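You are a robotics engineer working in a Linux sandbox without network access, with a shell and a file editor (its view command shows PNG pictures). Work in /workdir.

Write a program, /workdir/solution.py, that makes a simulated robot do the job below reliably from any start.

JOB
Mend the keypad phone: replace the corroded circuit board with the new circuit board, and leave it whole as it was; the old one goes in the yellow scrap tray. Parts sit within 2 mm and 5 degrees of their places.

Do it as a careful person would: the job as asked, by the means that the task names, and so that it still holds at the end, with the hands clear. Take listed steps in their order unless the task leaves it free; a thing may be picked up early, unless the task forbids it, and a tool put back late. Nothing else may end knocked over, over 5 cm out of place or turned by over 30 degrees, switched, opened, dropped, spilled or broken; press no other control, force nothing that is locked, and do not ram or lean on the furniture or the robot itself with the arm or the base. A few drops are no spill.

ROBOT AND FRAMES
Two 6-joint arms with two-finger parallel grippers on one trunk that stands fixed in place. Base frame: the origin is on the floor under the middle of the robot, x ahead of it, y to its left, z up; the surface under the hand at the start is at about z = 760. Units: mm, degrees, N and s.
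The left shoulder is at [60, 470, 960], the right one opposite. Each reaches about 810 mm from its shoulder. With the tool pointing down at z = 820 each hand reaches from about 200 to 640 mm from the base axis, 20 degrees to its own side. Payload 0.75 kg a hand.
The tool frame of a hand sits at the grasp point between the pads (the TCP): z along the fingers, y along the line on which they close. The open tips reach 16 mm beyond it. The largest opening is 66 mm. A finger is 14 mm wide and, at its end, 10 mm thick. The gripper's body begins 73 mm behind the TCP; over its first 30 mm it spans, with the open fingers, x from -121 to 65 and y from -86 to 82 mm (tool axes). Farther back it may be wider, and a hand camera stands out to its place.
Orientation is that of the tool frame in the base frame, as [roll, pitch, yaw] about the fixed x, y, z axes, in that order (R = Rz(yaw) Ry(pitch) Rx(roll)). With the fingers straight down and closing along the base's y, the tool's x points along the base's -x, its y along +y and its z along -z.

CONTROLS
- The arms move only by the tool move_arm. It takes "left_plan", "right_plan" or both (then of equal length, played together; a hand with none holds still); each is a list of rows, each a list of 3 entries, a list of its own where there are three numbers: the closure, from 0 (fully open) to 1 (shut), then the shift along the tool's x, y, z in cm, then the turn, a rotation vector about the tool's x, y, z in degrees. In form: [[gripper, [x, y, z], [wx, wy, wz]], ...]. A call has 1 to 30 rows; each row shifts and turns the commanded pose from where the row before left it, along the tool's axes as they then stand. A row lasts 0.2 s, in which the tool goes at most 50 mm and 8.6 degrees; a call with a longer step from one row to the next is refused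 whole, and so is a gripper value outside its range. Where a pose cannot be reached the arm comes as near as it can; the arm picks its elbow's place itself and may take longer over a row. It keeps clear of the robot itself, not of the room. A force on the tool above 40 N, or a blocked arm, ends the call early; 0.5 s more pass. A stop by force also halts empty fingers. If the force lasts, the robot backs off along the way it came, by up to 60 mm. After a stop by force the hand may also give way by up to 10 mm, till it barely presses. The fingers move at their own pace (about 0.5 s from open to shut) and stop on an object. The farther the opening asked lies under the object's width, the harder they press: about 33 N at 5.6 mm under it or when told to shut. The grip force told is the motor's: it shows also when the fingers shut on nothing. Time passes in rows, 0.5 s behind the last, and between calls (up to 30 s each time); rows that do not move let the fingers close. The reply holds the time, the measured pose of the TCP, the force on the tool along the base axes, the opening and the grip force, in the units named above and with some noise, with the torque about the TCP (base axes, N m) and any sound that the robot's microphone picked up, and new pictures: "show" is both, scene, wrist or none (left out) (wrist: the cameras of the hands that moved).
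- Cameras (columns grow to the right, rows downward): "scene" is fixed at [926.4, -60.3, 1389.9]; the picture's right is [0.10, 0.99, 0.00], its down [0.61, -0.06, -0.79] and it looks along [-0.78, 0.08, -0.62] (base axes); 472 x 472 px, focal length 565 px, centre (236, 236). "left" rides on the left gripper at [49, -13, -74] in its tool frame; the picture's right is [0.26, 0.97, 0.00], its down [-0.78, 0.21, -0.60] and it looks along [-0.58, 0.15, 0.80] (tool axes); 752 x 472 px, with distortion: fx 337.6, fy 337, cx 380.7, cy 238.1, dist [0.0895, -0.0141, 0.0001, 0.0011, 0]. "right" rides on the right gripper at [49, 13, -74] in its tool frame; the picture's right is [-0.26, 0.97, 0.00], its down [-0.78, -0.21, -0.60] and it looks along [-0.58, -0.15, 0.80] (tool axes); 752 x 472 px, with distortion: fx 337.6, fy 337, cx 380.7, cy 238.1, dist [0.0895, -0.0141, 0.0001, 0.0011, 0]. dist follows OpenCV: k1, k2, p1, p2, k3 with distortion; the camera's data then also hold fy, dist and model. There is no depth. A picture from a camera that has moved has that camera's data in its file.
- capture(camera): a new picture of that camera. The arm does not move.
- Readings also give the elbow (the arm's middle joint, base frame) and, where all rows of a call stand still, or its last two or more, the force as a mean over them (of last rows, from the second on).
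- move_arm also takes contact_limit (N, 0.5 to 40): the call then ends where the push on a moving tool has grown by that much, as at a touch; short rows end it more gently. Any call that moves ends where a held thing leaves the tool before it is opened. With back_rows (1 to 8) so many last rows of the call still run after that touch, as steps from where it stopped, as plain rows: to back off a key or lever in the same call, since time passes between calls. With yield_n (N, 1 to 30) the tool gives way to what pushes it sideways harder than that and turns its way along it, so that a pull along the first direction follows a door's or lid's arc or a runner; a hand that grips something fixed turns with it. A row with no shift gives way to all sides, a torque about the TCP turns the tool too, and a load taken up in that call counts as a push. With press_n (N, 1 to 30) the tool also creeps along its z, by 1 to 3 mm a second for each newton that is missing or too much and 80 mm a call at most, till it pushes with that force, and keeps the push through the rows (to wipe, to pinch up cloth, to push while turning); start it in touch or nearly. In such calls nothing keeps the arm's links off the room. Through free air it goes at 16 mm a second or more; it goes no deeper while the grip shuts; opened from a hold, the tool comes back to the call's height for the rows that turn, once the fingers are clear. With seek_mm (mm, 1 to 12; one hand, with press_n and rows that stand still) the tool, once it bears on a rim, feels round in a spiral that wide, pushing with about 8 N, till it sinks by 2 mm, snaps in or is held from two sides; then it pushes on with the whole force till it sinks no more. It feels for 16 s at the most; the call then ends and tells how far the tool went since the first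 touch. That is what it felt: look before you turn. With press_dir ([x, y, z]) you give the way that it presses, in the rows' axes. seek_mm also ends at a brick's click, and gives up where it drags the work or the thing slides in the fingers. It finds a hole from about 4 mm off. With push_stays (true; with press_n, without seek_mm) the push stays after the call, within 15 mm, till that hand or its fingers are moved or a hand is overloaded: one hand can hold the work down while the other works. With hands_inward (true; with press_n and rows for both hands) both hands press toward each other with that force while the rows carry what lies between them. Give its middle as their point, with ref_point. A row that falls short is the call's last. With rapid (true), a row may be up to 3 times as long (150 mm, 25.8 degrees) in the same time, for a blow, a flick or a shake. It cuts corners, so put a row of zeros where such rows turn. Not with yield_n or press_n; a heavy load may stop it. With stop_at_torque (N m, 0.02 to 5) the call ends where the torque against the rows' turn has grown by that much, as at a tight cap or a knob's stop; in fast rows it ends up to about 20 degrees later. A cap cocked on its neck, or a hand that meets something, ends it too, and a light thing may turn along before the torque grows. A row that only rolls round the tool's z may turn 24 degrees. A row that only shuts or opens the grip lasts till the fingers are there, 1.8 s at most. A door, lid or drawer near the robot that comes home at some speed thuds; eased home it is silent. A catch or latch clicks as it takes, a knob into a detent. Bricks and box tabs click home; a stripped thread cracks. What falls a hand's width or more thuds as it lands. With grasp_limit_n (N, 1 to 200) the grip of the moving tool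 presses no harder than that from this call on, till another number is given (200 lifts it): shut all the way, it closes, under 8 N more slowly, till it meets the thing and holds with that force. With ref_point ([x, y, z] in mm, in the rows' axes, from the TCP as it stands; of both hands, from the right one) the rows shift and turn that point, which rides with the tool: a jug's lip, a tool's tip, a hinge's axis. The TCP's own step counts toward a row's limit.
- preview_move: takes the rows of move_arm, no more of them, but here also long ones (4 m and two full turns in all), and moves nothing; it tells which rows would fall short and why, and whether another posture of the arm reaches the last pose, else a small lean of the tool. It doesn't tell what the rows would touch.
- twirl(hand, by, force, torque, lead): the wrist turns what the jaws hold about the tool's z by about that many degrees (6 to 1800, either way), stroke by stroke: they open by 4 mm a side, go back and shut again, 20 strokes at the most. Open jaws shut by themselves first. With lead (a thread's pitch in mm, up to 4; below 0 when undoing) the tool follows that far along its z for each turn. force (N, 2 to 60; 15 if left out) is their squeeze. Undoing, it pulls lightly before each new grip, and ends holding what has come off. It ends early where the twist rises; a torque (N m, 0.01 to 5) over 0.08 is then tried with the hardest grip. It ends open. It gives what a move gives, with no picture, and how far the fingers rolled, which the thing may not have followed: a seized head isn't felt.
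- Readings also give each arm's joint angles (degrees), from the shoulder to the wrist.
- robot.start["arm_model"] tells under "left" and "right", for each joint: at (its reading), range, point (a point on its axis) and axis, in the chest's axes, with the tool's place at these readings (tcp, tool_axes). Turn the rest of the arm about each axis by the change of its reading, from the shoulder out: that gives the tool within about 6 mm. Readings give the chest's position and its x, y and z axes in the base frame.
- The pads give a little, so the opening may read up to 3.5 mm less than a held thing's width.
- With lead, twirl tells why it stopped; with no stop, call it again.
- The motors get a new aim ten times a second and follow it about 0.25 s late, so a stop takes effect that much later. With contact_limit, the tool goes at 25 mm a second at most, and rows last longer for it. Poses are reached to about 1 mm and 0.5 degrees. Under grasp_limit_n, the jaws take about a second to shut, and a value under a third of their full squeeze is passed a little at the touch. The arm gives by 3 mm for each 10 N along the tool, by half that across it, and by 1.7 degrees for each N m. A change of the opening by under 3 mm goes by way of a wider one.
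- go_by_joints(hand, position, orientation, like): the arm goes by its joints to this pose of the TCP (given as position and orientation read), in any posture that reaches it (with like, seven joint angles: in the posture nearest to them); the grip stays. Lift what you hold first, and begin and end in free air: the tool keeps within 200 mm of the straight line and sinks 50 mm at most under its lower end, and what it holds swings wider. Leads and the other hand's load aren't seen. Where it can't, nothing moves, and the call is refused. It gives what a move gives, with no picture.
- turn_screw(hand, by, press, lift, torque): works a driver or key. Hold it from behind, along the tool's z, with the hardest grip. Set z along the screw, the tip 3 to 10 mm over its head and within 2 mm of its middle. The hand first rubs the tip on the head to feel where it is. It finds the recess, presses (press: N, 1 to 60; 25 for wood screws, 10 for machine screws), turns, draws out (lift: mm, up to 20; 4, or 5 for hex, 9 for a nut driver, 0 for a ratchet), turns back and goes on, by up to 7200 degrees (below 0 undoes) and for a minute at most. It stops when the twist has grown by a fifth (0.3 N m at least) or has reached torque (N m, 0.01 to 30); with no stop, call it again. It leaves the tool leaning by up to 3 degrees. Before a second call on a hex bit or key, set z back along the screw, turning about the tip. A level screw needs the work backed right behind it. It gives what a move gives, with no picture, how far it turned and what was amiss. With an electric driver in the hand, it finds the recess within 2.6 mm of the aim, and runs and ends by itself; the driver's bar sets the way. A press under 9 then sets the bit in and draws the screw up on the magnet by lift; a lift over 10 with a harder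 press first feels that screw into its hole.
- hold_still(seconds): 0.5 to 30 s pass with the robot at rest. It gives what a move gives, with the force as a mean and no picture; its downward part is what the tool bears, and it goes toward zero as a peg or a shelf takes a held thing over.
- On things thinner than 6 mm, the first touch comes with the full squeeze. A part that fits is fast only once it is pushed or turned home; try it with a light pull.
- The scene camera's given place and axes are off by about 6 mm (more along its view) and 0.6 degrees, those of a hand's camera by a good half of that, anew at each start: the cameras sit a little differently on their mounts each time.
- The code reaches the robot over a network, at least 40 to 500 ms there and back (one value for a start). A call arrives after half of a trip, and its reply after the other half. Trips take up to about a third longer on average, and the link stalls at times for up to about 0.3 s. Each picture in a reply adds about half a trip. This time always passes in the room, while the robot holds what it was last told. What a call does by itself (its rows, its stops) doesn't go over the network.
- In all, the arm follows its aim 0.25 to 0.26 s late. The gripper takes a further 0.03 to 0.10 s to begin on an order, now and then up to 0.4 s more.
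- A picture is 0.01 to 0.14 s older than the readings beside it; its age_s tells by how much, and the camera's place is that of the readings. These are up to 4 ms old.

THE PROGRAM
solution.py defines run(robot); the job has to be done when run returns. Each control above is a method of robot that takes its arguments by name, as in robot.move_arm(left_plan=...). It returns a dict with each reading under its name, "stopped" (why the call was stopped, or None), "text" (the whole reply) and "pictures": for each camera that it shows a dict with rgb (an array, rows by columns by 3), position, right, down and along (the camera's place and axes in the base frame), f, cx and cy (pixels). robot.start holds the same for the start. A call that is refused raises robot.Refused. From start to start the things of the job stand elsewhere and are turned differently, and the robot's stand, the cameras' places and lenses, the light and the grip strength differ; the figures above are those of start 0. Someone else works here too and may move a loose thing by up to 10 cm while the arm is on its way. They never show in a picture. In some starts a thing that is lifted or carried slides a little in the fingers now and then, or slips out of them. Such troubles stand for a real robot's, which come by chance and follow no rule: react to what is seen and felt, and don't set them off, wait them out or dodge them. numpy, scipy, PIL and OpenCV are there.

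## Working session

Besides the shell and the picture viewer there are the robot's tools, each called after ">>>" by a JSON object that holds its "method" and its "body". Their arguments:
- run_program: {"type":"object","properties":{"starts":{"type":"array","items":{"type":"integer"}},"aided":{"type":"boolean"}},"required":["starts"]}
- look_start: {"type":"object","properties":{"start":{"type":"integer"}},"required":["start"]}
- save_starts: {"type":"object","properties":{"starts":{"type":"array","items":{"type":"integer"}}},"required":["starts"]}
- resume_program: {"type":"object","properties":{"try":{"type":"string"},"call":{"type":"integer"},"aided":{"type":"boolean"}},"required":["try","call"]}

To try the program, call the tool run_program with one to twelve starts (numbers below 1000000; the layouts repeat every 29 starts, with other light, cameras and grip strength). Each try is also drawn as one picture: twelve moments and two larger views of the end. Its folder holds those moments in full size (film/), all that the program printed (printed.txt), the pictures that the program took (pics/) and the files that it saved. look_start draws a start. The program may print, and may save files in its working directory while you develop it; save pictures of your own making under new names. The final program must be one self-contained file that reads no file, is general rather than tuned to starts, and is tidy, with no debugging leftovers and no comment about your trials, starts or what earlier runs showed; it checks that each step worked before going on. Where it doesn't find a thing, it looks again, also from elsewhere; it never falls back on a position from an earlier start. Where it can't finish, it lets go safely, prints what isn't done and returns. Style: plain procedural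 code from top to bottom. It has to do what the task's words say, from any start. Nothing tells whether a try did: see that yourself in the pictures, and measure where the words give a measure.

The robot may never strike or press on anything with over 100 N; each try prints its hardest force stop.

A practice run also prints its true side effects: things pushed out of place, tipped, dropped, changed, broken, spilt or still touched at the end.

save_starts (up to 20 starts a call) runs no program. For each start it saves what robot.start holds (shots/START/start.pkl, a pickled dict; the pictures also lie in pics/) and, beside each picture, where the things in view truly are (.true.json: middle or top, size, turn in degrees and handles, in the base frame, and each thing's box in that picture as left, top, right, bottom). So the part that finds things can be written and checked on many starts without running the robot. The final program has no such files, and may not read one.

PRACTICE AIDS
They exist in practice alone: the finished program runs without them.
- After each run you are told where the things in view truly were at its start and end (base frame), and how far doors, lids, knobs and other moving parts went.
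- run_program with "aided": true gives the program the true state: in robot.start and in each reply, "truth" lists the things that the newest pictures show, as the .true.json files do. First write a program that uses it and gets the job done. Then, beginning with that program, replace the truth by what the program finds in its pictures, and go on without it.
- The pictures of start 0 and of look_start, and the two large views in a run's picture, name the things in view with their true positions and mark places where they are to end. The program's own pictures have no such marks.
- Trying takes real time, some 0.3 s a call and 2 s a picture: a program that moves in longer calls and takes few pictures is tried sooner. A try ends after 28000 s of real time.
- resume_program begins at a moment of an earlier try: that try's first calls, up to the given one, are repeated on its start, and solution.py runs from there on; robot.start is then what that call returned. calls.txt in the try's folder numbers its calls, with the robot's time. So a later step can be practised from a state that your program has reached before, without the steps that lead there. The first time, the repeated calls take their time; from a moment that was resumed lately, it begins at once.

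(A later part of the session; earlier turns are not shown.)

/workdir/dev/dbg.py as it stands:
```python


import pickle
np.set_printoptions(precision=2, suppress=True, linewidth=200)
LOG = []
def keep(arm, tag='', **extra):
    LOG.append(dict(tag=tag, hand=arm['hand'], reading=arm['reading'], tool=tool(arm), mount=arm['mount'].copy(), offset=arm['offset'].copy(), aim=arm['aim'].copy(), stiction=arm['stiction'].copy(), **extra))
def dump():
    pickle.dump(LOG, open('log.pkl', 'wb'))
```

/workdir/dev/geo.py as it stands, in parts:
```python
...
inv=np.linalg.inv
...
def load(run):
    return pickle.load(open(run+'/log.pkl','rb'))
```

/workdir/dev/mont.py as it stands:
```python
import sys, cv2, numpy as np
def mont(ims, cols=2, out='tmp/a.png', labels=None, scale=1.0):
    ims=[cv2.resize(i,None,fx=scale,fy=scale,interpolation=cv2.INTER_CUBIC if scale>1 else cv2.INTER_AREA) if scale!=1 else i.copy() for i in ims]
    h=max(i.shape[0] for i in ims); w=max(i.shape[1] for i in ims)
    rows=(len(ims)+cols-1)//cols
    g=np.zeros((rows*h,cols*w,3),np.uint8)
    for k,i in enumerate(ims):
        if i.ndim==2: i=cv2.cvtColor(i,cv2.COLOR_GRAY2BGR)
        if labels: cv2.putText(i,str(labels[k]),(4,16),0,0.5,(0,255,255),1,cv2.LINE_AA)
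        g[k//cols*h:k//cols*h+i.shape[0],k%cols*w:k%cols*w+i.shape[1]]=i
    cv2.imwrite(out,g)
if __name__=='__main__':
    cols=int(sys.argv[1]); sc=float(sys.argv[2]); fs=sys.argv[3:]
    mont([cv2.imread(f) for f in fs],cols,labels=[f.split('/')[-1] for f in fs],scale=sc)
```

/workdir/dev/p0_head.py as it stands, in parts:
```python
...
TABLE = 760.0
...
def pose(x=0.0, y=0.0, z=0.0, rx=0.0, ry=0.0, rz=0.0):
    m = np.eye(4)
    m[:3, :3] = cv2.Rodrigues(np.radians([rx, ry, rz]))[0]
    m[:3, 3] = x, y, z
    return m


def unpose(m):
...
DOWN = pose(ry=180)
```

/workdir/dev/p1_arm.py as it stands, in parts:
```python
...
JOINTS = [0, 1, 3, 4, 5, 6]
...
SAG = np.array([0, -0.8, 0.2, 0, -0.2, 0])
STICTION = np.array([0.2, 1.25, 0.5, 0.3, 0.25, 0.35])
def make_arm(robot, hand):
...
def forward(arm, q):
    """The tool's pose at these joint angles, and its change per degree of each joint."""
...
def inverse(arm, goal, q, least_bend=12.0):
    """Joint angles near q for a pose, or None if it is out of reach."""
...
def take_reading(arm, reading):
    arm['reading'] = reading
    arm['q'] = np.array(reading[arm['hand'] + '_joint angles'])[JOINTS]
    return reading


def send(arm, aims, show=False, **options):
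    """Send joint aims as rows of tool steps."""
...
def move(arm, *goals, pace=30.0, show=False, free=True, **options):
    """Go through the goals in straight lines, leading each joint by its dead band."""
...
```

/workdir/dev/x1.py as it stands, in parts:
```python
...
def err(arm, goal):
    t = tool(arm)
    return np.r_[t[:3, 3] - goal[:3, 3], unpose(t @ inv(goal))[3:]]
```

```bash
cd /workdir; cat > tmp/q.py <<'EOF'
import sys; sys.path.insert(0,'dev')
from geo import *
exec(open('dev/p0_head.py').read()); exec(open('dev/p1_arm.py').read())
rec,arm=load('runs/010_start0')
cmd=forward(arm,arm['aim'])[0]; qa=arm['aim'].copy()
pt=rec[0][2]['time']-1.2
for tag,v,r in rec:
    cmd=cmd@pose(*v); qa=inverse(arm,cmd,qa)
    q=np.array(r['right_joint angles'])[JOINTS]
    m=forward(arm,q)[0]
    print(tag,'%.1f'%(r['time']-pt),cmd[:3,3].round(1),(m[:3,3]-cmd[:3,3]).round(1),unpose(m@inv(cmd))[3:].round(1),'lag',(qa-q).round(1),'F',r['right_ft_force'], r['stopped'] or '', '' if len(r['text'].split('\n'))==len(rec[0][2]['text'].split('\n')) else r['text']); pt=r['time']
EOF
python3 tmp/q.py
```

```text
2 1.2 [331.5 -48.1 886.4] [ 0.4 -1.5  4.3] [-0.  -0.   0.2] lag [ 0.1  0.5 -0.   0.  -0.5  0.3] F [-1.3, -1.5, 0.5]  
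2 2.1 [331.5 -48.1 884.4] [ 1.  -0.6  5.5] [ 0.1 -0.1  0.1] lag [ 0.1  0.4  0.4  0.  -0.7  0.2] F [-2.8, -4.1, 0.4]  
2 1.2 [331.5 -48.1 882.4] [0.5 0.3 5. ] [-0.1  0.   0.1] lag [ 0.   0.2  0.7  0.  -1.   0.1] F [-2.0, -3.2, 0.2]  
2 1.2 [331.5 -48.  880.4] [-0.   1.1  7. ] [-0.  -0.   0.2] lag [-0.1  0.3  0.9  0.  -1.2  0.1] F [-1.4, -2.2, -0.2]  
2 1.2 [331.5 -48.  878.4] [0.7 2.1 8.2] [ 0.2 -0.2  0.2] lag [-0.1  0.3  1.1  0.  -1.1  0.1] F [0.7, -0.1, 1.1]  
2 1.2 [331.5 -48.  876.4] [0.6 2.1 7.5] [ 0.1 -0.1  0.2] lag [-0.1  0.2  1.2  0.  -1.3  0.1] F [-1.0, -2.1, 0.7]  
2 1.1 [331.5 -48.  874.4] [1.1 2.8 8.7] [ 0.2 -0.2  0.2] lag [-0.1  0.2  1.4  0.  -1.3  0.1] F [-0.9, -1.5, 1.4]  
2 1.2 [331.5 -48.  872.4] [1.  2.6 8.3] [ 0.2 -0.2  0.2] lag [-0.1  0.2  1.2  0.  -1.2  0.1] F [0.7, -0.2, 1.5]  
2 1.4 [331.5 -48.  870.4] [1.3 3.1 9.4] [ 0.3 -0.3  0.2] lag [-0.1  0.3  1.4  0.  -1.3  0.1] F [-0.9, 0.0, 0.9]  
2 2.0 [331.5 -48.  868.4] [0.5 3.5 7.8] [ 0.2 -0.2  0.3] lag [-0.2  0.1  1.3  0.  -1.2  0.1] F [0.2, 0.7, 1.5]  
2 1.3 [331.5 -48.  870.4] [0.1 2.9 4.8] [ 0.2 -0.1  0.2] lag [-0.2 -0.   1.   0.  -0.8 -0. ] F [-0.1, 0.3, 1.6]  
2 2.1 [331.5 -48.  872.4] [-1.8  1.5  3.3] [-0.4  0.2  0.2] lag [-0.3 -0.2  0.9  0.  -1.3 -0.1] F [-1.8, -3.6, -0.4]  
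2 1.1 [331.5 -48.  874.4] [-2.1  1.   1.8] [-0.6  0.3  0.2] lag [-0.3 -0.3  0.9  0.  -1.3 -0.1] F [-1.8, -2.5, -0.6]  
2 1.2 [331.5 -48.  876.4] [-1.8  1.5  1.3] [-0.6  0.3  0.2] lag [-0.3 -0.4  1.   0.  -1.3 -0.1] F [-1.6, -2.4, -0.7]  
2 1.2 [331.5 -48.  878.4] [-1.8  1.5  0.3] [-0.7  0.4  0.2] lag [-0.3 -0.6  1.1  0.  -1.3 -0.1] F [-1.6, -2.3, -0.4]  
2 1.2 [331.5 -48.  880.4] [-1.6  1.9 -0.2] [-0.7  0.4  0.2] lag [-0.3 -0.7  1.2  0.  -1.3 -0.1] F [-1.9, -2.2, -1.2]  
2 1.2 [331.5 -48.1 882.4] [-2.2  0.9 -1.7] [-1.   0.6  0.2] lag [-0.3 -0.8  1.1  0.  -1.5 -0.1] F [-1.6, -2.3, -1.2]  
2 1.1 [331.5 -48.1 884.4] [-2.   1.1 -2.7] [-1.   0.6  0.2] lag [-0.3 -1.   1.2  0.  -1.4 -0.1] F [-0.3, -1.2, -0.6]  
2 1.2 [331.5 -48.1 886.4] [-2.1  1.  -4.2] [-1.1  0.7  0.2] lag [-0.3 -1.1  1.1  0.  -1.3 -0.1] F [-1.4, -0.5, -0.9]  
2 1.3 [331.5 -48.1 888.4] [-2.3  0.7 -5.2] [-1.3  0.8  0.2] lag [-0.3 -1.2  1.1  0.  -1.4 -0.1] F [-1.6, -1.7, 0.2]  
2 1.2 [331.5 -48.1 890.4] [-2.5  0.4 -6.2] [-1.4  0.9  0.2] lag [-0.3 -1.4  1.1  0.  -1.5 -0.1] F [-1.0, -0.9, -2.6]  
2 1.2 [331.5 -48.1 892.4] [-2.4  0.6 -5.8] [-1.4  0.9  0.2] lag [-0.3 -1.4  1.3  0.  -1.6 -0.1] F [-0.6, -2.0, -0.8]  
2 1.2 [331.5 -48.1 894.4] [-2.1  1.1 -5.8] [-1.4  0.9  0.2] lag [-0.3 -1.5  1.5  0.  -1.7 -0.1] F [-1.6, -0.6, -2.0]  
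2 1.2 [331.5 -48.1 896.4] [-2.2  0.9 -7.3] [-1.5  0.9  0.2] lag [-0.3 -1.6  1.4  0.  -1.5 -0.1] F [0.3, -0.1, -1.2]  
2 1.2 [331.5 -48.1 898.4] [-2.3  0.8 -8.8] [-1.6  1.   0.1] lag [-0.3 -1.8  1.3  0.  -1.4 -0.2] F [-1.1, -0.3, -1.8]  
2 1.2 [331.5 -48.1 900.4] [-2.2  0.9 -8.4] [-1.6  1.   0.1] lag [-0.3 -1.8  1.4  0.  -1.5 -0.2] F [-0.1, -1.0, -2.0]  
2 1.2 [331.5 -48.1 902.4] [-2.   0.6 -9.9] [-1.7  1.   0.1] lag [-0.3 -1.9  1.3  0.1 -1.4 -0.2] F [-1.2, -0.4, -0.6]  
2 1.1 [331.5 -48.1 904.4] [ -2.3   0.1 -11.3] [-1.9  1.1  0.1] lag [-0.3 -2.   1.2  0.1 -1.4 -0.2] F [-0.1, -0.5, -2.4]  
2 1.3 [331.5 -48.1 906.4] [ -2.3   0.2 -11.4] [-1.9  1.1  0.1] lag [-0.3 -2.   1.2  0.1 -1.4 -0.2] F [0.6, 0.0, -1.9]  
2 1.2 [331.5 -48.1 908.4] [ -2.    0.5 -11.9] [-1.9  1.1  0.1] lag [-0.3 -2.1  1.3  0.1 -1.4 -0.2] F [0.2, -0.2, -0.8]  
2 1.4 [331.5 -48.1 906.4] [-2.   0.6 -9.1] [-1.8  1.   0.1] lag [-0.3 -1.9  1.5  0.1 -1.7 -0.2] F [0.2, 2.0, -1.8]  
2 1.2 [331.5 -48.1 904.4] [-1.6  1.2 -7.1] [-1.7  0.9  0.1] lag [-0.3 -1.8  1.7  0.1 -1.8 -0.2] F [2.2, 3.1, -0.4]  
2 1.2 [331.5 -48.1 902.4] [-1.   2.1 -5.1] [-1.4  0.7  0.1] lag [-0.3 -1.7  1.9  0.1 -1.8 -0.2] F [3.2, 3.6, -1.0]  
2 1.1 [331.5 -48.1 900.4] [-1.6  1.2 -5.3] [-1.4  0.7  0.1] lag [-0.3 -1.5  1.5  0.1 -1.6 -0.2] F [2.9, 3.6, 1.0]  
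2 1.2 [331.5 -48.1 898.4] [-1.4  1.5 -4.3] [-1.2  0.6  0.1] lag [-0.3 -1.4  1.5  0.1 -1.5 -0.2] F [2.0, 3.6, 0.8]  
2 1.2 [331.5 -48.1 896.4] [-1.6  1.3 -3.3] [-1.2  0.6  0.1] lag [-0.3 -1.2  1.5  0.1 -1.6 -0.2] F [2.3, 3.8, 0.5]  
2 1.2 [331.5 -48.1 894.4] [-2.3  1.8 -2.3] [-1.2  0.6  0.2] lag [-0.4 -1.1  1.5  0.1 -1.7 -0.2] F [1.8, 4.3, -0.1]  
2 1.2 [331.5 -48.1 892.4] [-2.3  1.8 -0.9] [-1.   0.5  0.2] lag [-0.4 -0.9  1.4  0.1 -1.6 -0.2] F [2.0, 2.3, 1.1]  
2 1.2 [331.5 -48.1 890.4] [-1.9  2.4  1.1] [-0.8  0.4  0.2] lag [-0.4 -0.8  1.5  0.1 -1.7 -0.2] F [2.8, 2.7, 0.4]  
2 1.3 [331.5 -48.1 888.4] [-1.2  1.8  1.5] [-0.7  0.3  0.1] lag [-0.3 -0.6  1.4  0.1 -1.6 -0.2] F [0.9, 2.3, 0.6]  
0 1.2 [329.5 -48.1 888.4] [0.4 1.1 0. ] [-0.8  0.4  0.1] lag [-0.1 -0.9  1.5  0.1 -1.5 -0. ] F [1.8, 2.5, 0.6]  
0 1.2 [327.5 -48.1 888.4] [ 0.1  0.8 -1.4] [-1.1  0.5  0.1] lag [-0.1 -1.1  1.6  0.1 -1.7 -0. ] F [2.1, 3.0, 0.4]  
0 1.2 [325.5 -48.1 888.4] [-0.5  0.7 -3.9] [-1.2  0.7  0.1] lag [-0.1 -1.3  1.4  0.  -1.6 -0. ] F [2.8, 2.5, 0.8]  
0 1.2 [323.5 -48.1 888.4] [-0.4  0.8 -4. ] [-1.3  0.8  0.2] lag [-0.1 -1.4  1.6  0.  -1.7  0.1] F [2.0, 4.6, -0.2]  
0 1.3 [321.5 -48.1 888.4] [-0.9  0.2 -6.5] [-1.5  0.9  0.2] lag [-0.1 -1.6  1.5  0.  -1.7  0.1] F [2.7, 3.1, -0.4]  
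0 1.1 [319.5 -48.  888.4] [-1.2  1.4 -6.6] [-1.5  0.9  0.2] lag [-0.2 -1.7  1.6  0.  -1.6 -0.1] F [3.1, 4.8, 0.0]  
0 1.2 [317.5 -48.  888.4] [-0.9  1.8 -7.1] [-1.5  0.9  0.2] lag [-0.2 -1.9  1.9  0.  -1.8 -0.1] F [2.6, 3.9, -0.7]  
0 1.3 [315.5 -48.  888.4] [-1.5  0.9 -8.3] [-1.7  1.   0.1] lag [-0.2 -1.9  1.6  0.  -1.7 -0.2] F [3.2, 5.2, -1.0]  
0 1.2 [313.5 -48.  888.4] [-2.   1.7 -8. ] [-1.6  0.9  0.2] lag [-0.3 -1.9  1.7  0.  -1.7 -0.2] F [2.6, 4.1, -1.2]  
0 1.1 [311.5 -48.  888.4] [-1.5  1.9 -8.2] [-1.7  0.9  0.2] lag [-0.3 -2.   1.8  0.1 -1.7 -0.2] F [2.2, 4.8, -0.9]  
0 1.2 [313.5 -48.  888.4] [-4.1  0.8 -7.9] [-1.8  0.9  0.1] lag [-0.5 -1.6  1.2  0.1 -1.6 -0.5] F [1.1, 1.4, -0.6]  
0 1.2 [315.5 -48.  888.4] [-6.1  0.9 -7.9] [-1.8  0.9  0.1] lag [-0.7 -1.4  0.8  0.1 -1.4 -0.7] F [0.1, 0.0, -0.8]  
0 1.3 [317.5 -48.  888.4] [-5.5  1.9 -5.5] [-1.4  0.7  0.1] lag [-0.7 -1.2  1.   0.1 -1.4 -0.7] F [-0.9, -2.1, -2.0]  
0 1.2 [319.5 -48.  888.4] [-4.4  2.2 -2.7] [-1.1  0.5  0. ] lag [-0.6 -0.9  1.   0.1 -1.3 -0.7] F [-1.0, -1.5, -1.4]  
0 1.2 [321.5 -48.1 888.4] [-5.5  2.  -1.7] [-1.1  0.5  0. ] lag [-0.7 -0.7  0.9  0.1 -1.4 -0.7] F [0.2, -0.5, -0.7]  
0 1.1 [323.5 -48.1 888.4] [-4.7  3.3  0.8] [-0.7  0.2  0.1] lag [-0.7 -0.5  1.   0.1 -1.2 -0.6] F [-1.4, -2.4, -1.0]  
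0 1.2 [325.5 -48.1 888.4] [-3.7  3.   2.8] [-0.5  0.1  0. ] lag [-0.6 -0.3  1.   0.1 -1.3 -0.6] F [-1.9, -2.5, -1.0]  
0 1.2 [327.5 -48.1 888.4] [-3.7  3.   3.8] [-0.3  0.   0. ] lag [-0.6 -0.1  0.9  0.1 -1.1 -0.6] F [-2.4, -3.4, -1.9]  
0 1.2 [329.5 -48.1 888.4] [-3.8  2.7  5.3] [-0.2 -0.   0. ] lag [-0.6  0.1  0.8  0.1 -1.1 -0.6] F [-2.0, -3.8, -1.0]  
0 1.2 [331.5 -48.1 888.4] [-2.8  4.3  8.9] [ 0.1 -0.2 -0. ] lag [-0.6  0.3  1.3  0.1 -1.4 -0.6] F [-2.1, -3.2, 0.1]  
0 1.2 [333.5 -48.1 888.4] [-3.7  4.3 10. ] [ 0.2 -0.3 -0. ] lag [-0.7  0.5  1.1  0.1 -1.3 -0.7] F [-2.6, -4.1, 1.3]  
0 1.2 [335.5 -48.1 888.4] [-2.8  4.   9. ] [ 0.1 -0.2 -0. ] lag [-0.6  0.3  1.3  0.1 -1.3 -0.6] F [-3.0, -4.2, -0.2]  
0 1.3 [337.5 -48.1 888.4] [-3.   3.5  9.1] [ 0.1 -0.2 -0. ] lag [-0.6  0.4  1.1  0.1 -1.3 -0.6] F [-3.0, -4.5, -1.3]  
0 1.2 [339.5 -48.1 888.4] [-3.1  3.1  9.7] [ 0.1 -0.2 -0. ] lag [-0.5  0.5  1.   0.1 -1.3 -0.6] F [-2.5, -3.7, -0.8]  
0 1.1 [341.5 -48.1 888.5] [-2.9  3.3  9.6] [ 0.1 -0.2 -0. ] lag [-0.5  0.5  1.1  0.1 -1.3 -0.6] F [-3.3, -5.3, -1.1]  
0 1.3 [343.5 -48.1 888.5] [-2.6  3.5  9.4] [ 0.1 -0.2 -0. ] lag [-0.5  0.4  1.2  0.1 -1.3 -0.6] F [-2.6, -2.8, -0.3]  
0 1.2 [345.5 -48.1 888.5] [-3.6  3.4  9.6] [ 0.1 -0.2  0.1] lag [-0.6  0.5  1.   0.1 -1.3 -0.5] F [-2.7, -3.7, -0.9]  
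0 1.2 [347.5 -48.1 888.5] [-3.7  3.1  8.4] [ 0.  -0.2 -0. ] lag [-0.6  0.5  0.8  0.1 -1.2 -0.6] F [-2.4, -3.8, 0.1]  
0 1.2 [349.5 -48.1 888.5] [-4.7  3.   8.9] [ 0.1 -0.2  0.1] lag [-0.7  0.7  0.5  0.1 -1.  -0.6] F [-2.7, -3.2, -0.9]  
0 1.2 [351.5 -48.1 888.5] [-3.7  2.6  8.8] [ 0.1 -0.2 -0. ] lag [-0.6  0.6  0.6  0.1 -1.  -0.6] F [-3.3, -3.7, 0.1]  
0 1.2 [349.5 -48.1 888.5] [-1.5  2.9  8.4] [ 0.1 -0.2 -0. ] lag [-0.4  0.3  1.1  0.1 -1.2 -0.4] F [-0.8, -1.3, -0.1]  
0 1.2 [347.5 -48.1 888.5] [-0.2  3.4  8.4] [ 0.1 -0.2  0.1] lag [-0.3  0.1  1.5  0.1 -1.4 -0.2] F [-0.5, -1.3, 0.5]  
0 1.2 [345.5 -48.1 888.5] [1.  3.9 8.4] [ 0.1 -0.2  0.1] lag [-0.2 -0.2  2.   0.1 -1.6 -0.1] F [1.2, 0.8, 1.3]  
0 1.1 [343.5 -48.1 888.5] [0.  2.7 4.9] [-0.3  0.   0.1] lag [-0.2 -0.4  1.7  0.1 -1.5 -0.2] F [2.1, 1.9, 1.1]  
0 1.3 [341.5 -48.1 888.5] [-0.3  2.4  2.8] [-0.6  0.2  0.1] lag [-0.2 -0.6  1.7  0.1 -1.6 -0.2] F [1.7, 2.1, 0.4]  
0 1.1 [339.5 -48.1 888.4] [-0.6  2.2  0.3] [-0.7  0.3  0.1] lag [-0.2 -0.9  1.6  0.1 -1.5 -0.2] F [1.9, 2.5, 0.4]  
0 1.2 [337.5 -48.1 888.4] [-1.   1.8 -1.7] [-1.   0.5  0.1] lag [-0.3 -1.1  1.6  0.1 -1.6 -0.2] F [2.0, 2.5, 0.3]  
0 1.3 [335.5 -48.1 888.4] [-0.5  2.6 -1.8] [-0.9  0.4  0.1] lag [-0.3 -1.2  1.8  0.1 -1.5 -0.2] F [2.9, 3.3, 1.0]  
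0 1.2 [333.5 -48.1 888.4] [-0.3  1.6 -4.3] [-1.2  0.6  0.1] lag [-0.2 -1.4  1.6  0.1 -1.5 -0.1] F [2.2, 4.0, 0.4]  
0 1.2 [331.5 -48.1 888.4] [-1.2  1.9 -6.2] [-1.3  0.7  0.1] lag [-0.3 -1.6  1.6  0.1 -1.5 -0.2] F [3.4, 4.5, 0.3]  
1 1.2 [331.5 -46.1 888.4] [-2.   0.2 -6.8] [-1.3  0.7  0.1] lag [-0.3 -1.3  0.9  0.1 -1.1 -0.2] F [-0.4, 0.2, -1.2]  
1 1.2 [331.5 -44.1 888.4] [-2.6 -1.1 -5.4] [-1.2  0.6  0.1] lag [-0.2 -0.9  0.4  0.1 -1.  -0.2] F [-1.3, -1.4, -2.0]  
1 1.2 [331.5 -42.1 888.5] [-0.9 -0.4 -0.9] [-0.8  0.4  0. ] lag [-0.1 -0.5  0.7  0.1 -1.1 -0.2] F [-1.6, -1.8, -1.6]  
1 1.2 [331.5 -40.1 888.5] [-1.7  1.2  3.6] [-0.5  0.1  0.1] lag [-0.3 -0.2  1.   0.1 -1.3 -0.2] F [-1.0, -2.7, 0.6]  
1 1.3 [331.5 -38.1 888.5] [-0.6  1.1  6.6] [-0.1 -0.1 -0. ] lag [-0.2  0.2  1.   0.1 -1.3 -0.2] F [-2.2, -3.4, -0.4]  
1 1.2 [331.5 -36.1 888.5] [-0.6  0.8  8.4] [-0.1 -0.1 -0. ] lag [-0.2  0.3  1.1  0.1 -1.5 -0.2] F [-2.5, -7.1, -2.1]  
1 1.3 [331.5 -34.1 888.5] [ 0.4 -0.3  7.7] [-0.2 -0.1 -0.2] lag [-0.   0.4  0.8  0.2 -1.3 -0.3] F [-3.0, -6.2, 0.1]  
1 1.2 [331.5 -32.1 888.5] [ 1.1 -1.1  8.5] [-0.1 -0.2 -0.4] lag [ 0.1  0.6  0.7  0.2 -1.2 -0.4] F [-2.3, -7.9, 0.0]  
1 1.2 [331.5 -30.1 888.5] [ 1.7 -2.1  8. ] [-0.4 -0.  -0.5] lag [ 0.2  0.4  0.8  0.2 -1.5 -0.3] F [-2.7, -9.6, -0.8]  
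1 1.1 [331.5 -28.1 888.5] [ 2.3 -3.8  8.7] [-0.4 -0.1 -0.6] lag [ 0.3  0.7  0.5  0.3 -1.5 -0.3] F [-2.1, -9.9, -1.0]  
1 1.2 [331.5 -30.1 888.5] [ 2.3 -1.9  7.8] [-0.5 -0.1 -0.6] lag [ 0.2  0.2  1.1  0.3 -1.7 -0.4] F [-0.2, -6.2, 0.3]  
1 1.2 [331.5 -32.1 888.5] [2.5 0.5 6.7] [-0.3 -0.2 -0.6] lag [ 0.1 -0.1  1.6  0.3 -1.6 -0.6] F [2.1, -0.9, 3.1]  
1 1.3 [331.5 -34.1 888.5] [1.  1.7 3.7] [-0.5 -0.1 -0.4] lag [-0.1 -0.5  1.6  0.3 -1.5 -0.6] F [0.9, 1.2, 1.9]  
1 1.2 [331.5 -36.1 888.5] [0.3 3.3 2.2] [-0.5  0.1 -0.3] lag [-0.3 -0.9  2.   0.2 -1.6 -0.6] F [1.3, 1.8, 0.1]  
1 1.2 [331.5 -38.1 888.5] [-0.9  3.4 -0.8] [-0.9  0.3 -0.1] lag [-0.4 -1.2  2.   0.2 -1.7 -0.5] F [1.8, 2.6, 0.1]  
1 1.2 [331.5 -40.1 888.5] [-2.7  2.4 -5.4] [-1.3  0.5  0. ] lag [-0.5 -1.5  1.5  0.2 -1.4 -0.5] F [2.1, 4.1, -0.2]  
1 1.2 [331.5 -42.1 888.5] [-2.5  3.1 -6.4] [-1.5  0.6  0. ] lag [-0.5 -1.8  1.9  0.2 -1.7 -0.6] F [3.1, 4.5, 0.2]  
1 1.2 [331.5 -44.1 888.4] [-3.   2.7 -9. ] [-1.7  0.8  0. ] lag [-0.5 -2.1  1.8  0.2 -1.7 -0.6] F [3.6, 4.5, 0.3]  
1 1.2 [331.5 -46.1 888.4] [-3.1  2.7 -8.4] [-1.7  0.8  0. ] lag [-0.6 -2.   1.8  0.2 -1.7 -0.6] F [1.6, 4.6, 0.3]  
1 1.2 [331.5 -48.1 888.4] [-3.   3.3 -8.3] [-1.6  0.8  0.1] lag [-0.6 -2.   1.9  0.2 -1.7 -0.5] F [2.7, 5.0, -0.7]  
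1 1.1 [331.5 -50.1 888.4] [-3.   3.7 -8.1] [-1.6  0.8  0. ] lag [-0.6 -2.1  2.   0.2 -1.7 -0.6] F [2.8, 5.2, -0.4]  
1 1.2 [331.5 -52.1 888.4] [-3.4  3.4 -8.9] [-1.7  0.8  0. ] lag [-0.6 -2.1  1.9  0.2 -1.7 -0.7] F [3.1, 4.8, 1.3]  
1 1.2 [331.5 -54.1 888.4] [-3.6  3.4 -8.4] [-1.7  0.8  0. ] lag [-0.7 -2.   1.9  0.2 -1.7 -0.7] F [1.8, 4.6, -0.5]  
1 1.2 [331.5 -56.1 888.4] [-4.   3.3 -8. ] [-1.6  0.8  0. ] lag [-0.7 -1.9  1.6  0.2 -1.6 -0.7] F [4.0, 4.7, -0.1]  
1 1.3 [331.5 -58.1 888.4] [-3.3  3.1 -8.2] [-1.7  0.8  0.1] lag [-0.6 -2.   1.8  0.2 -1.7 -0.6] F [3.5, 4.1, -0.4]  
1 1.2 [331.5 -60.1 888.4] [-2.7  2.9 -7.7] [-1.6  0.8  0. ] lag [-0.5 -1.9  1.8  0.2 -1.6 -0.6] F [3.4, 5.8, 0.0]  
1 1.1 [331.5 -62.1 888.4] [-2.7  3.2 -8.9] [-1.6  0.8  0. ] lag [-0.6 -2.   1.7  0.2 -1.5 -0.6] F [2.3, 4.3, 0.8]  
1 1.2 [331.5 -64.1 888.4] [-3.2  3.  -8.9] [-1.6  0.8  0. ] lag [-0.6 -2.   1.6  0.2 -1.4 -0.6] F [2.9, 5.0, -0.5]  
1 1.2 [331.5 -66.1 888.4] [-3.2  3.4 -8.3] [-1.6  0.8  0.1] lag [-0.6 -2.   1.7  0.2 -1.5 -0.6] F [2.0, 3.9, -0.4]  
1 1.2 [331.4 -68.1 888.4] [-2.8  2.9 -7.8] [-1.6  0.8  0. ] lag [-0.6 -1.9  1.7  0.2 -1.6 -0.6] F [3.9, 4.3, 0.8]  
1 1.2 [331.5 -66.1 888.4] [-3.1  0.6 -7.1] [-1.5  0.7  0. ] lag [-0.4 -1.4  0.9  0.2 -1.2 -0.5] F [0.8, 0.2, -2.1]  
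1 1.2 [331.5 -64.1 888.4] [-2.5  0.9 -4.6] [-1.2  0.5  0.1] lag [-0.4 -1.1  0.9  0.2 -1.1 -0.3] F [-0.8, -1.8, -0.9]  
1 1.2 [331.5 -62.1 888.4] [-2.  -0.4 -3.2] [-1.1  0.5  0.1] lag [-0.3 -0.7  0.6  0.2 -1.1 -0.2] F [-0.4, -0.9, -0.8]  
1 1.3 [331.5 -60.1 888.4] [-1.5 -0.   0.3] [-0.9  0.3  0.1] lag [-0.2 -0.4  0.8  0.2 -1.2 -0.2] F [-1.6, -1.9, -0.8]  
1 1.2 [331.5 -58.1 888.4] [-1.8  0.6  3.2] [-0.6  0.1  0.1] lag [-0.3 -0.1  0.8  0.2 -1.3 -0.3] F [-2.1, -3.0, -0.4]  
1 1.3 [331.5 -56.1 888.4] [-0.6  0.4  5.7] [-0.3 -0.1  0.1] lag [-0.2  0.2  0.7  0.2 -1.2 -0.1] F [-2.4, -2.4, -1.3]  
1 1.2 [331.5 -54.1 888.4] [-0.4  0.4  8.2] [-0.  -0.3  0.1] lag [-0.2  0.6  0.7  0.2 -1.1 -0.1] F [-2.2, -3.2, -1.2]  
1 1.2 [331.5 -52.1 888.4] [-0.3  0.1  8.1] [-0.  -0.3  0.1] lag [-0.1  0.6  0.6  0.2 -1.1 -0.1] F [-2.4, -4.5, -0.6]  
1 1.2 [331.5 -50.1 888.4] [-0.2  0.6  9. ] [ 0.1 -0.2  0.1] lag [-0.1  0.6  0.7  0.1 -1.1 -0. ] F [-3.2, -5.2, -1.3]  
1 1.2 [331.5 -48.1 888.4] [0.2 0.8 9.6] [ 0.1 -0.2  0.1] lag [-0.1  0.6  0.9  0.1 -1.3 -0. ] F [-2.4, -3.9, 0.3]  
```

```bash
cd /workdir; cat > dev/e6.py <<'EOF'
import re
def run(robot):
    arms = {h: make_arm(robot, h) for h in ('left', 'right')}
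    arm, other = arms['right'], arms['left']
    holder = pose(350, -50, TABLE)
    move(arm, holder @ pose(-20, 0, 130) @ DOWN)
    rec = []
    def oracle():
        out = []
        for v in ([-40, 0, 0], [0, 25, 0], [0, 10, -45]):
            t = robot.preview_move(right_plan=[[0, v, [0, 0, 0]]])['text']
            m = re.search(r'short by ([\d.]+) mm and ([\d.]+)', t)
            out.append(float(m.group(1)) if m else -1)
        return out
    def step(v, n=1, tag=''):
        t0 = arm['reading']['time']
        t0 = robot.hold_still(seconds=0.5); q0 = t0['right_joint angles']; t0 = t0['time']
        r = robot.move_arm(right_plan=[[0, [x / 10 / n for x in v[:3]], [x / n for x in v[3:]]]] * n)
        take_reading(arm, r)
        rec.append((tag, v, r, oracle(), r['time'] - t0, q0))
    for axis in (2,):
        d = np.eye(6)[axis]
        for s in [0] * 3 + [2] * 10 + [-2] * 12 + [2] * 12 + [0] * 3:
            step((d * s).tolist(), tag=axis)
    pickle.dump((rec, {k: v for k, v in arm.items() if k not in ('robot', 'reading')}), open('log.pkl', 'wb'))
EOF
cd dev; cat p0_head.py p1_arm.py p2_fit.py dbg.py x1.py e6.py > ../solution.py
cat > ../tmp/q.py <<'EOF'
import sys; sys.path.insert(0,'dev')
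from geo import *
exec(open('dev/p0_head.py').read()); exec(open('dev/p1_arm.py').read())
rec,arm=load(sys.argv[1])
cmd=forward(arm,arm['aim'])[0]; qa=arm['aim'].copy()
for tag,v,r,o,dt,q0 in rec:
    cmd=cmd@pose(*v); qa=inverse(arm,cmd,qa)
    q=np.array(r['right_joint angles'])[JOINTS]
    m=forward(arm,q)[0]
    print(v[2],'%.1f'%dt,o,(m[:3,3]-cmd[:3,3]).round(1),'lag',(qa-q).round(1),'q0',np.array(q0)[[1,3,5]],'q',q[[1,2,4]],'F',r['right_ft_force'], r['stopped'] or '')
EOF
```

```text
(no output)
```

>>> {"method": "run_program", "body": {"starts": [0], "aided": true}}

```text
start 0: the program ran to its end; ended at 173 s after 201 calls; force stops 0; side effects: none; picture: runs/011_start0/film.png
truly, at the start (base frame, mm): new circuit board middle [463.0, 187.0, 765.0], turned 151.0 degrees; inner frame middle [350.0, -50.0, 792.0], turned -90.0 degrees; blue back cover middle [350.0, -50.0, 798.0], turned -90.0 degrees; yellow scrap tray top [350.0, -215.0, 764.0], turned -90.0 degrees; board rest middle [431.0, 101.0, 765.0], turned -63.0 degrees; keypad phone holder middle [350.0, -50.0, 774.0], turned -90.0 degrees; yellow scrap tray middle [350.0, -215.0, 771.0], turned -90.0 degrees; spare battery middle [565.0, -110.0, 763.0], turned -90.0 degrees; charging plug middle [423.0, -380.0, 763.0], turned -90.0 degrees; spare battery middle [565.0, -175.0, 763.0], turned -90.0 degrees; spare battery middle [565.0, -240.0, 763.0], turned -90.0 degrees; phone with a flat battery middle [550.0, -310.0, 764.0], turned 90.0 degrees
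truly, at the end (base frame, mm): new circuit board middle [463.0, 187.0, 765.0], turned 151.0 degrees; inner frame middle [350.0, -50.0, 792.0], turned -90.0 degrees; blue back cover middle [350.0, -50.0, 798.0], turned -90.0 degrees; yellow scrap tray top [350.0, -215.0, 764.0], turned -90.0 degrees; keypad phone holder middle [350.0, -50.0, 774.0], turned -90.0 degrees; yellow scrap tray middle [350.0, -215.0, 771.0], turned -90.0 degrees; board rest middle [431.0, 101.0, 765.0], turned -63.0 degrees; spare battery middle [565.0, -110.0, 763.0], turned -90.0 degrees; spare battery middle [565.0, -175.0, 763.0], turned -90.0 degrees; spare battery middle [565.0, -240.0, 763.0], turned -90.0 degrees; phone with a flat battery middle [550.0, -310.0, 764.0], turned 90.0 degrees; charging plug middle [423.0, -380.0, 763.0], turned -90.0 degrees; charging cable middle [391.0, -463.0, 763.0]
```

```bash
cd /workdir; python3 tmp/q.py runs/011_start0
```

```text
0.0 1.2 [253.0, 222.0, 409.0] [-0.2 -2.5  2.4] lag [ 0.1  0.4 -0.2  0.  -0.5  0.4] q0 [32.8 74.6 72.7] q [32.9 74.5 72.7] F [-2.2, -3.1, 0.9] 
0.0 1.1 [253.0, 222.0, 409.0] [ 0.2 -1.8  2.9] lag [ 0.1  0.4 -0.1  0.  -0.4  0.4] q0 [32.9 74.4 72.6] q [32.9 74.4 72.6] F [-1.2, -2.7, 0.8] 
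0.0 1.2 [253.0, 222.0, 409.0] [ 0.5 -1.4  2.6] lag [ 0.1  0.3 -0.   0.  -0.4  0.4] q0 [33.  74.3 72.6] q [33.  74.3 72.6] F [-1.0, -2.1, -0.1] 
2.0 2.1 [257.0, 224.0, 415.0] [0.7 0.6 6.3] lag [ 0.   0.2  0.9  0.  -1.1  0.2] q0 [33.  74.2 72.6] q [33.2 73.6 73. ] F [-3.1, -5.3, 0.2] 
2.0 1.3 [256.0, 224.0, 415.0] [0.4 1.6 9.3] lag [-0.1  0.4  1.2  0.  -1.5  0.2] q0 [33.2 73.4 73.1] q [33.2 73.4 73.1] F [-1.7, -0.3, 0.9] 
2.0 1.2 [256.0, 224.0, 414.0] [0.5 1.9 8.7] lag [-0.1  0.2  1.4  0.  -1.6  0.2] q0 [33.3 73.4 73. ] q [33.5 73.4 72.9] F [-1.4, -1.4, 1.2] 
2.0 2.0 [256.0, 223.0, 412.0] [1.2 2.9 8.9] lag [-0.1  0.1  1.6  0.  -1.5  0.1] q0 [33.6 73.4 72.8] q [33.7 73.4 72.5] F [-1.1, -0.2, 1.0] 
2.0 1.9 [251.0, 220.0, 406.0] [0.9 2.5 7.1] lag [-0.1  0.2  1.1  0.  -1.   0.1] q0 [33.7 73.4 72.5] q [33.8 74.  71.7] F [0.7, 0.8, 1.0] 
2.0 1.2 [250.0, 220.0, 406.0] [0.8 2.3 7.7] lag [-0.1  0.2  1.2  0.  -1.2  0.1] q0 [33.8 74.1 71.6] q [33.9 74.1 71.6] F [-0.3, -1.4, 1.0] 
2.0 1.2 [250.0, 220.0, 405.0] [1.3 3.1 8.8] lag [-0.1  0.2  1.3  0.  -1.2  0.1] q0 [33.9 74.1 71.6] q [34.  74.1 71.3] F [0.1, 0.4, 1.2] 
2.0 1.2 [250.0, 220.0, 404.0] [1.4 3.2 8.9] lag [-0.1  0.3  1.3  0.  -1.1  0.1] q0 [34.  74.2 71.2] q [34.1 74.3 70.9] F [1.0, 0.4, 2.0] 
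2.0 1.2 [249.0, 219.0, 402.0] [0.9 2.4 7.2] lag [-0.1  0.2  1.   0.  -0.9  0.1] q0 [34.2 74.4 70.9] q [34.3 74.7 70.5] F [0.0, 0.3, 0.6] 
2.0 1.2 [249.0, 219.0, 402.0] [0.6 2.  7. ] lag [-0.1  0.2  1.1  0.  -1.1  0.1] q0 [34.3 74.8 70.4] q [34.5 74.8 70.4] F [-1.2, -2.0, 1.2] 
-2.0 1.2 [250.0, 220.0, 404.0] [0.7 2.2 4.1] lag [-0.1 -0.1  0.9  0.  -0.7  0.1] q0 [34.6 74.8 70.3] q [34.6 74.8 70.3] F [-0.9, -2.4, 0.5] 
-2.0 1.2 [250.0, 220.0, 404.0] [0.5 1.9 2.1] lag [-0.1 -0.2  0.8  0.  -0.6  0.1] q0 [34.6 74.8 70.3] q [34.6 74.8 70.4] F [-1.9, -2.0, -0.6] 
-2.0 1.2 [250.0, 221.0, 407.0] [ 0.2  1.4 -0.3] lag [-0.1 -0.5  0.7  0.  -0.6  0.1] q0 [34.7 74.7 70.5] q [34.7 74.7 70.7] F [-2.0, -1.9, 0.2] 
-2.0 1.1 [251.0, 221.0, 408.0] [-0.   1.1 -1.3] lag [-0.1 -0.6  0.8  0.  -0.7  0.1] q0 [34.7 74.5 70.9] q [34.7 74.5 71.1] F [-1.7, -1.8, -0.5] 
-2.0 1.3 [253.0, 220.0, 408.0] [-0.1  0.9 -2.8] lag [-0.1 -0.7  0.7  0.  -0.6  0.1] q0 [34.7 74.4 71.1] q [34.7 74.4 71.3] F [0.4, -1.5, -0.4] 
-2.0 1.2 [253.0, 221.0, 409.0] [-0.3  0.  -4.3] lag [-0.1 -0.9  0.7  0.1 -0.7  0.1] q0 [34.7 74.3 71.4] q [34.7 74.3 71.7] F [-0.8, -1.2, -0.4] 
-2.0 1.2 [254.0, 222.0, 411.0] [-0.6 -0.4 -5.8] lag [-0.1 -1.   0.6  0.1 -0.7  0.1] q0 [34.7 74.2 71.7] q [34.7 74.2 72. ] F [-2.2, -1.8, -1.7] 
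-2.0 1.2 [254.0, 222.0, 412.0] [-0.3  0.  -6.3] lag [-0.1 -1.1  0.7  0.1 -0.7  0.1] q0 [34.7 73.9 72.1] q [34.7 73.9 72.3] F [-0.3, -2.2, -1.1] 
-2.0 1.2 [256.0, 224.0, 414.0] [-0.4 -0.2 -6.4] lag [-0.1 -1.2  0.8  0.1 -0.8  0.1] q0 [34.6 73.8 72.4] q [34.6 73.7 72.7] F [-0.4, -1.2, 0.1] 
-2.0 1.3 [257.0, 224.0, 415.0] [-0.3 -0.  -6.9] lag [-0.1 -1.3  0.9  0.1 -0.9  0.1] q0 [34.6 73.6 72.7] q [34.6 73.4 73.1] F [-0.8, -0.5, -1.6] 
-2.0 1.2 [256.0, 224.0, 417.0] [-0.1  0.3 -7.1] lag [-0.1 -1.3  0.9  0.1 -0.8  0.1] q0 [34.5 73.3 73.1] q [34.5 73.2 73.3] F [-1.0, -0.4, -1.2] 
-2.0 1.1 [258.0, 224.0, 417.0] [-0.2  0.2 -8.6] lag [-0.1 -1.5  0.8  0.1 -0.6  0.1] q0 [34.5 73.2 73.3] q [34.5 73.1 73.5] F [-0.9, 0.1, -1.5] 
2.0 1.2 [257.0, 225.0, 417.0] [ 0.2  0.7 -5.2] lag [-0.1 -1.2  1.1  0.1 -0.9  0.1] q0 [34.4 73.  73.5] q [34.4 73.  73.5] F [0.4, -0.2, -0.9] 
2.0 1.2 [257.0, 224.0, 415.0] [-0.4  1.5 -3.2] lag [-0.2 -1.1  1.3  0.1 -1.2  0.1] q0 [34.4 73.  73.5] q [34.4 73.  73.4] F [0.3, 1.0, 0.1] 
2.0 1.2 [256.0, 224.0, 414.0] [ 0.4  2.8 -0.3] lag [-0.2 -0.9  1.5  0.1 -1.1  0.1] q0 [34.4 73.  73.4] q [34.3 73.  73. ] F [1.6, 1.7, 0.3] 
2.0 1.3 [255.0, 223.0, 412.0] [1.  2.  0.7] lag [-0.1 -0.7  1.4  0.1 -1.2  0.1] q0 [34.3 73.1 72.9] q [34.3 73.2 72.8] F [1.6, 3.1, -0.4] 
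2.0 1.2 [254.0, 223.0, 411.0] [0.7 1.6 1.2] lag [-0.1 -0.6  1.3  0.1 -1.2  0.1] q0 [34.3 73.5 72.7] q [34.3 73.5 72.5] F [0.2, 1.3, 1.1] 
2.0 1.2 [253.0, 221.0, 409.0] [1.2 2.4 2.7] lag [-0.1 -0.5  1.4  0.1 -1.1  0.1] q0 [34.3 73.5 72.5] q [34.3 73.6 72.1] F [1.4, 1.5, 1.2] 
2.0 1.2 [253.0, 220.0, 408.0] [1.2 2.4 3.7] lag [-0.1 -0.3  1.3  0.1 -1.1  0.1] q0 [34.3 73.7 72. ] q [34.3 73.8 71.8] F [0.7, 2.4, 1.7] 
2.0 1.2 [250.0, 220.0, 407.0] [1.3 2.6 3.8] lag [-0.1 -0.3  1.3  0.1 -1.   0.1] q0 [34.4 73.9 71.7] q [34.4 74.  71.4] F [1.2, 1.3, 1.4] 
2.0 1.2 [250.0, 220.0, 404.0] [0.8 1.7 3.8] lag [-0.1 -0.2  1.   0.1 -1.   0.1] q0 [34.4 74.1 71.4] q [34.4 74.4 71.1] F [0.8, 1.1, 1.0] 
2.0 1.2 [250.0, 219.0, 402.0] [0.4 1.7 4.3] lag [-0.1 -0.   0.9  0.  -0.9  0.1] q0 [34.4 74.5 71.1] q [34.4 74.7 70.7] F [0.6, 1.5, 0.6] 
2.0 1.1 [249.0, 219.0, 402.0] [0.4 1.7 4.9] lag [-0.1  0.   0.9  0.  -0.9  0.1] q0 [34.5 74.8 70.6] q [34.5 74.8 70.5] F [1.0, 1.8, 0.8] 
2.0 1.3 [248.0, 218.0, 399.0] [0.6 2.  6. ] lag [-0.1  0.2  0.9  0.  -0.8  0.1] q0 [34.5 74.9 70.4] q [34.5 75.  70.1] F [1.3, 1.5, 1.2] 
0.0 2.0 [250.0, 220.0, 404.0] [-0.   0.4  4.6] lag [-0.1  0.1  0.8  0.1 -1.1  0.1] q0 [34.5 75.1 70.1] q [34.6 75.1 70.4] F [-2.2, -2.2, -1.0] 
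0.0 1.2 [250.0, 220.0, 404.0] [0.1 0.6 5.1] lag [-0.1  0.1  0.9  0.1 -1.2  0.1] q0 [34.6 75.  70.5] q [34.6 75.  70.5] F [-1.4, -2.5, 0.4] 
0.0 1.2 [250.0, 220.0, 404.0] [0.3 1.  5.6] lag [-0.1  0.1  1.   0.1 -1.2  0.1] q0 [34.6 74.9 70.5] q [34.6 74.9 70.5] F [-0.5, 0.1, 0.1] 
```

```bash
cd /workdir; cat > dev/e6.py <<'EOF'
import re
def run(robot):
    arms = {h: make_arm(robot, h) for h in ('left', 'right')}
    arm, other = arms['right'], arms['left']
    holder = pose(350, -50, TABLE)
    move(arm, holder @ pose(-20, 0, 130) @ DOWN, free=False)
    rec = []
    rng = np.random.default_rng(0)
    def oracle():
        t = robot.preview_move(right_plan=[[0, [0, 10, -45], [0, 0, 0]]])['text']
        return float(re.search(r'short by ([\d.]+) mm and ([\d.]+)', t).group(1))
    q0 = arm['q'].copy()
    for mode in ('dither', 'pulse', 'pulsedown'):
        for k in range(14):
            goal = holder @ pose(*(rng.uniform(-3, 3, 3) + [-20, 0, 130])) @ DOWN
            if mode == 'pulsedown': goal = holder @ pose(-20, 0, 130 - 2.5 * k) @ DOWN
            q = inverse(arm, goal, q0)
            before = arm['q'].copy()
            t0 = robot.hold_still(seconds=0.5)['time']
            if mode == 'dither':
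                aims = [q + SAG + STICTION * a * s for a, s in zip(np.linspace(1.6, 0.6, 24), [1, 1, -1, -1] * 6)] + [q + SAG]
            else:
                way = np.clip((q - before) / 0.1, -1, 1)
                aims = [q + SAG + way * STICTION] * 4 + [q + SAG]
            r = send(arm, aims)
            print(mode, '%.1f' % (r['time'] - t0 - 0.2 * len(aims)), 'want', (q - before).round(1), 'miss', (arm['q'] - q).round(2), err(arm, goal).round(1), oracle())
EOF
cd dev; cat p0_head.py p1_arm.py p2_fit.py dbg.py x1.py e6.py > ../solution.py
```

```text
(no output)
```

>>> {"method": "run_program", "body": {"starts": [0], "aided": true}}

```text
start 0: the program ran to its end; ended at 228 s after 127 calls; force stops 0; side effects: none; picture: runs/012_start0/film.png
truly, at the start (base frame, mm): new circuit board middle [463.0, 187.0, 765.0], turned 151.0 degrees; inner frame middle [350.0, -50.0, 792.0], turned -90.0 degrees; blue back cover middle [350.0, -50.0, 798.0], turned -90.0 degrees; yellow scrap tray top [350.0, -215.0, 764.0], turned -90.0 degrees; board rest middle [431.0, 101.0, 765.0], turned -63.0 degrees; keypad phone holder middle [350.0, -50.0, 774.0], turned -90.0 degrees; yellow scrap tray middle [350.0, -215.0, 771.0], turned -90.0 degrees; spare battery middle [565.0, -110.0, 763.0], turned -90.0 degrees; charging plug middle [423.0, -380.0, 763.0], turned -90.0 degrees; spare battery middle [565.0, -175.0, 763.0], turned -90.0 degrees; spare battery middle [565.0, -240.0, 763.0], turned -90.0 degrees; phone with a flat battery middle [550.0, -310.0, 764.0], turned 90.0 degrees
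truly, at the end (base frame, mm): new circuit board middle [463.0, 187.0, 765.0], turned 151.0 degrees; inner frame middle [350.0, -50.0, 792.0], turned -90.0 degrees; blue back cover middle [350.0, -50.0, 798.0], turned -90.0 degrees; yellow scrap tray top [350.0, -215.0, 764.0], turned -90.0 degrees; keypad phone holder middle [350.0, -50.0, 774.0], turned -90.0 degrees; yellow scrap tray middle [350.0, -215.0, 771.0], turned -90.0 degrees; board rest middle [431.0, 101.0, 765.0], turned -63.0 degrees; spare battery middle [565.0, -110.0, 763.0], turned -90.0 degrees; spare battery middle [565.0, -175.0, 763.0], turned -90.0 degrees; spare battery middle [565.0, -240.0, 763.0], turned -90.0 degrees; phone with a flat battery middle [550.0, -310.0, 764.0], turned 90.0 degrees; charging cable middle [391.0, -463.0, 763.0]
-0.1] 412.0
pulse 0.9 want [ 0.  -0.8  0.8  0.1 -0.3 -0.1] miss [-0.02 -0.05 -0.04 -0.24  0.15 -0.15] [ 0.7 -0.7  0.6 -0.2 -0.2  0.2] 344.0
pulse 1.1 want [-0.1  0.8 -0.7  0.2 -0.1  0.1] miss [ 0.06  0.04 -0.32 -0.24  0.44  0.32] [ 0.3 -0.2  1.2 -0.3 -0.1 -0.2] 412.0
pulse 1.1 want [-0.2 -0.6  0.7  0.2 -0.2 -0.4] miss [ 0.07  0.08 -0.26 -0.34  0.24  0.33] [ 0.6  0.   0.6 -0.2 -0.2 -0.2] 344.0
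pulse 1.0 want [-0.4  0.2  0.1  0.3 -0.3 -0.7] miss [-0.07 -0.19  0.13 -0.34  0.23  0.1 ] [ 0.8 -2.   1.  -0.3 -0.2 -0.1] 341.0
pulse 1.1 want [ 0.4 -0.   0.3  0.3 -0.4  0.2] miss [-0.15  0.05 -0.05 -0.04  0.27 -0.09] [ 0.8 -1.4 -0.1 -0.2  0.1 -0.1] 342.0
pulsedown 1.0 want [ 0.1  0.   0.3  0.  -0.6  0.1] miss [-0.14 -0.03 -0.06 -0.24  0.35 -0.08] [ 1.2 -1.9  0.6 -0.3 -0.1  0. ] 341.0
pulsedown 1.1 want [ 0.1  0.2  0.3  0.2 -0.7  0.1] miss [-0.04  0.01 -0.18 -0.24  0.54  0.02] [ 0.5 -1.4  0.8 -0.4  0.   0. ] 403.0
pulsedown 1.1 want [ 0.   0.2  0.4  0.2 -0.9 -0. ] miss [-0.04  0.15 -0.6  -0.14  0.62 -0.08] [ 1.1  0.2  1.7 -0.2 -0.   0.1] 408.0
pulsedown 1.0 want [ 0.   0.   0.8  0.1 -1.   0.1] miss [-0.04 -0.02 -0.12 -0.24  0.2   0.12] [ 0.9 -0.7  0.7 -0.2 -0.2 -0.1] 404.0
pulsedown 1.2 want [ 0.   0.2  0.3  0.2 -0.6 -0.1] miss [-0.04 -0.18  0.17 -0.24 -0.02 -0.18] [ 0.7 -1.1  0.8 -0.1 -0.2  0.2] 402.0
pulsedown 1.0 want [ 0.   0.4  0.   0.2 -0.4  0.2] miss [-0.14 -0.25  0.07 -0.24  0.15  0.12] [ 1.4 -1.5  1.9 -0.1 -0.2 -0.2] 399.0
pulsedown 1.1 want [ 0.1  0.4  0.1  0.2 -0.5 -0.1] miss [-0.04 -0.43  0.47 -0.24 -0.08 -0.18] [ 0.1 -1.9  1.4 -0.1 -0.2  0.2] 399.0
pulsedown 1.0 want [ 0.   0.6 -0.3  0.2 -0.3  0.2] miss [-0.04 -0.2  -0.03 -0.24  0.3   0.32] [ 0.7 -1.1  1.9 -0.2 -0.2 -0.3] 399.0
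pulsedown 1.1 want [ 0.   0.4  0.2  0.2 -0.7 -0.3] miss [-0.04 -0.38  0.68 -0.24 -0.33 -0.08] [-0.  -2.2  0.  -0.1 -0.2  0.1] 395.0
pulsedown 1.1 want [ 0.   0.6 -0.5  0.2 -0.   0.1] miss [-0.04 -0.56  0.39 -0.14  0.04  0.22] [-0.  -1.6  3.   0.  -0.2 -0.2] 395.0
pulsedown 1.1 want [ 0.   0.7 -0.2  0.1 -0.4 -0.2] miss [-0.04 -0.05  0.11 -0.24  0.1  -0.08] [ 0.5 -1.3 -0.1 -0.3 -0.1  0.1] 395.0
pulsedown 1.0 want [ 0.   0.2  0.1  0.2 -0.5  0.1] miss [-0.04 -0.04 -0.07 -0.34  0.17  0.13] [ 1.2 -0.9  0.7 -0.2 -0.2 -0. ] 393.0
pulsedown 1.1 want [ 0.   0.2  0.2  0.3 -0.5 -0.1] miss [-0.04 -0.23  0.46 -0.24 -0.07 -0.17] [-0.  -2.2 -0.3 -0.3 -0.1  0.2] 391.0
pulsedown 1.0 want [ 0.   0.4 -0.3  0.2 -0.3  0.2] miss [-0.04 -0.42  0.19 -0.14  0.29  0.03] [-0.  -1.5  2.7 -0.1 -0.1 -0. ] 390.0
```

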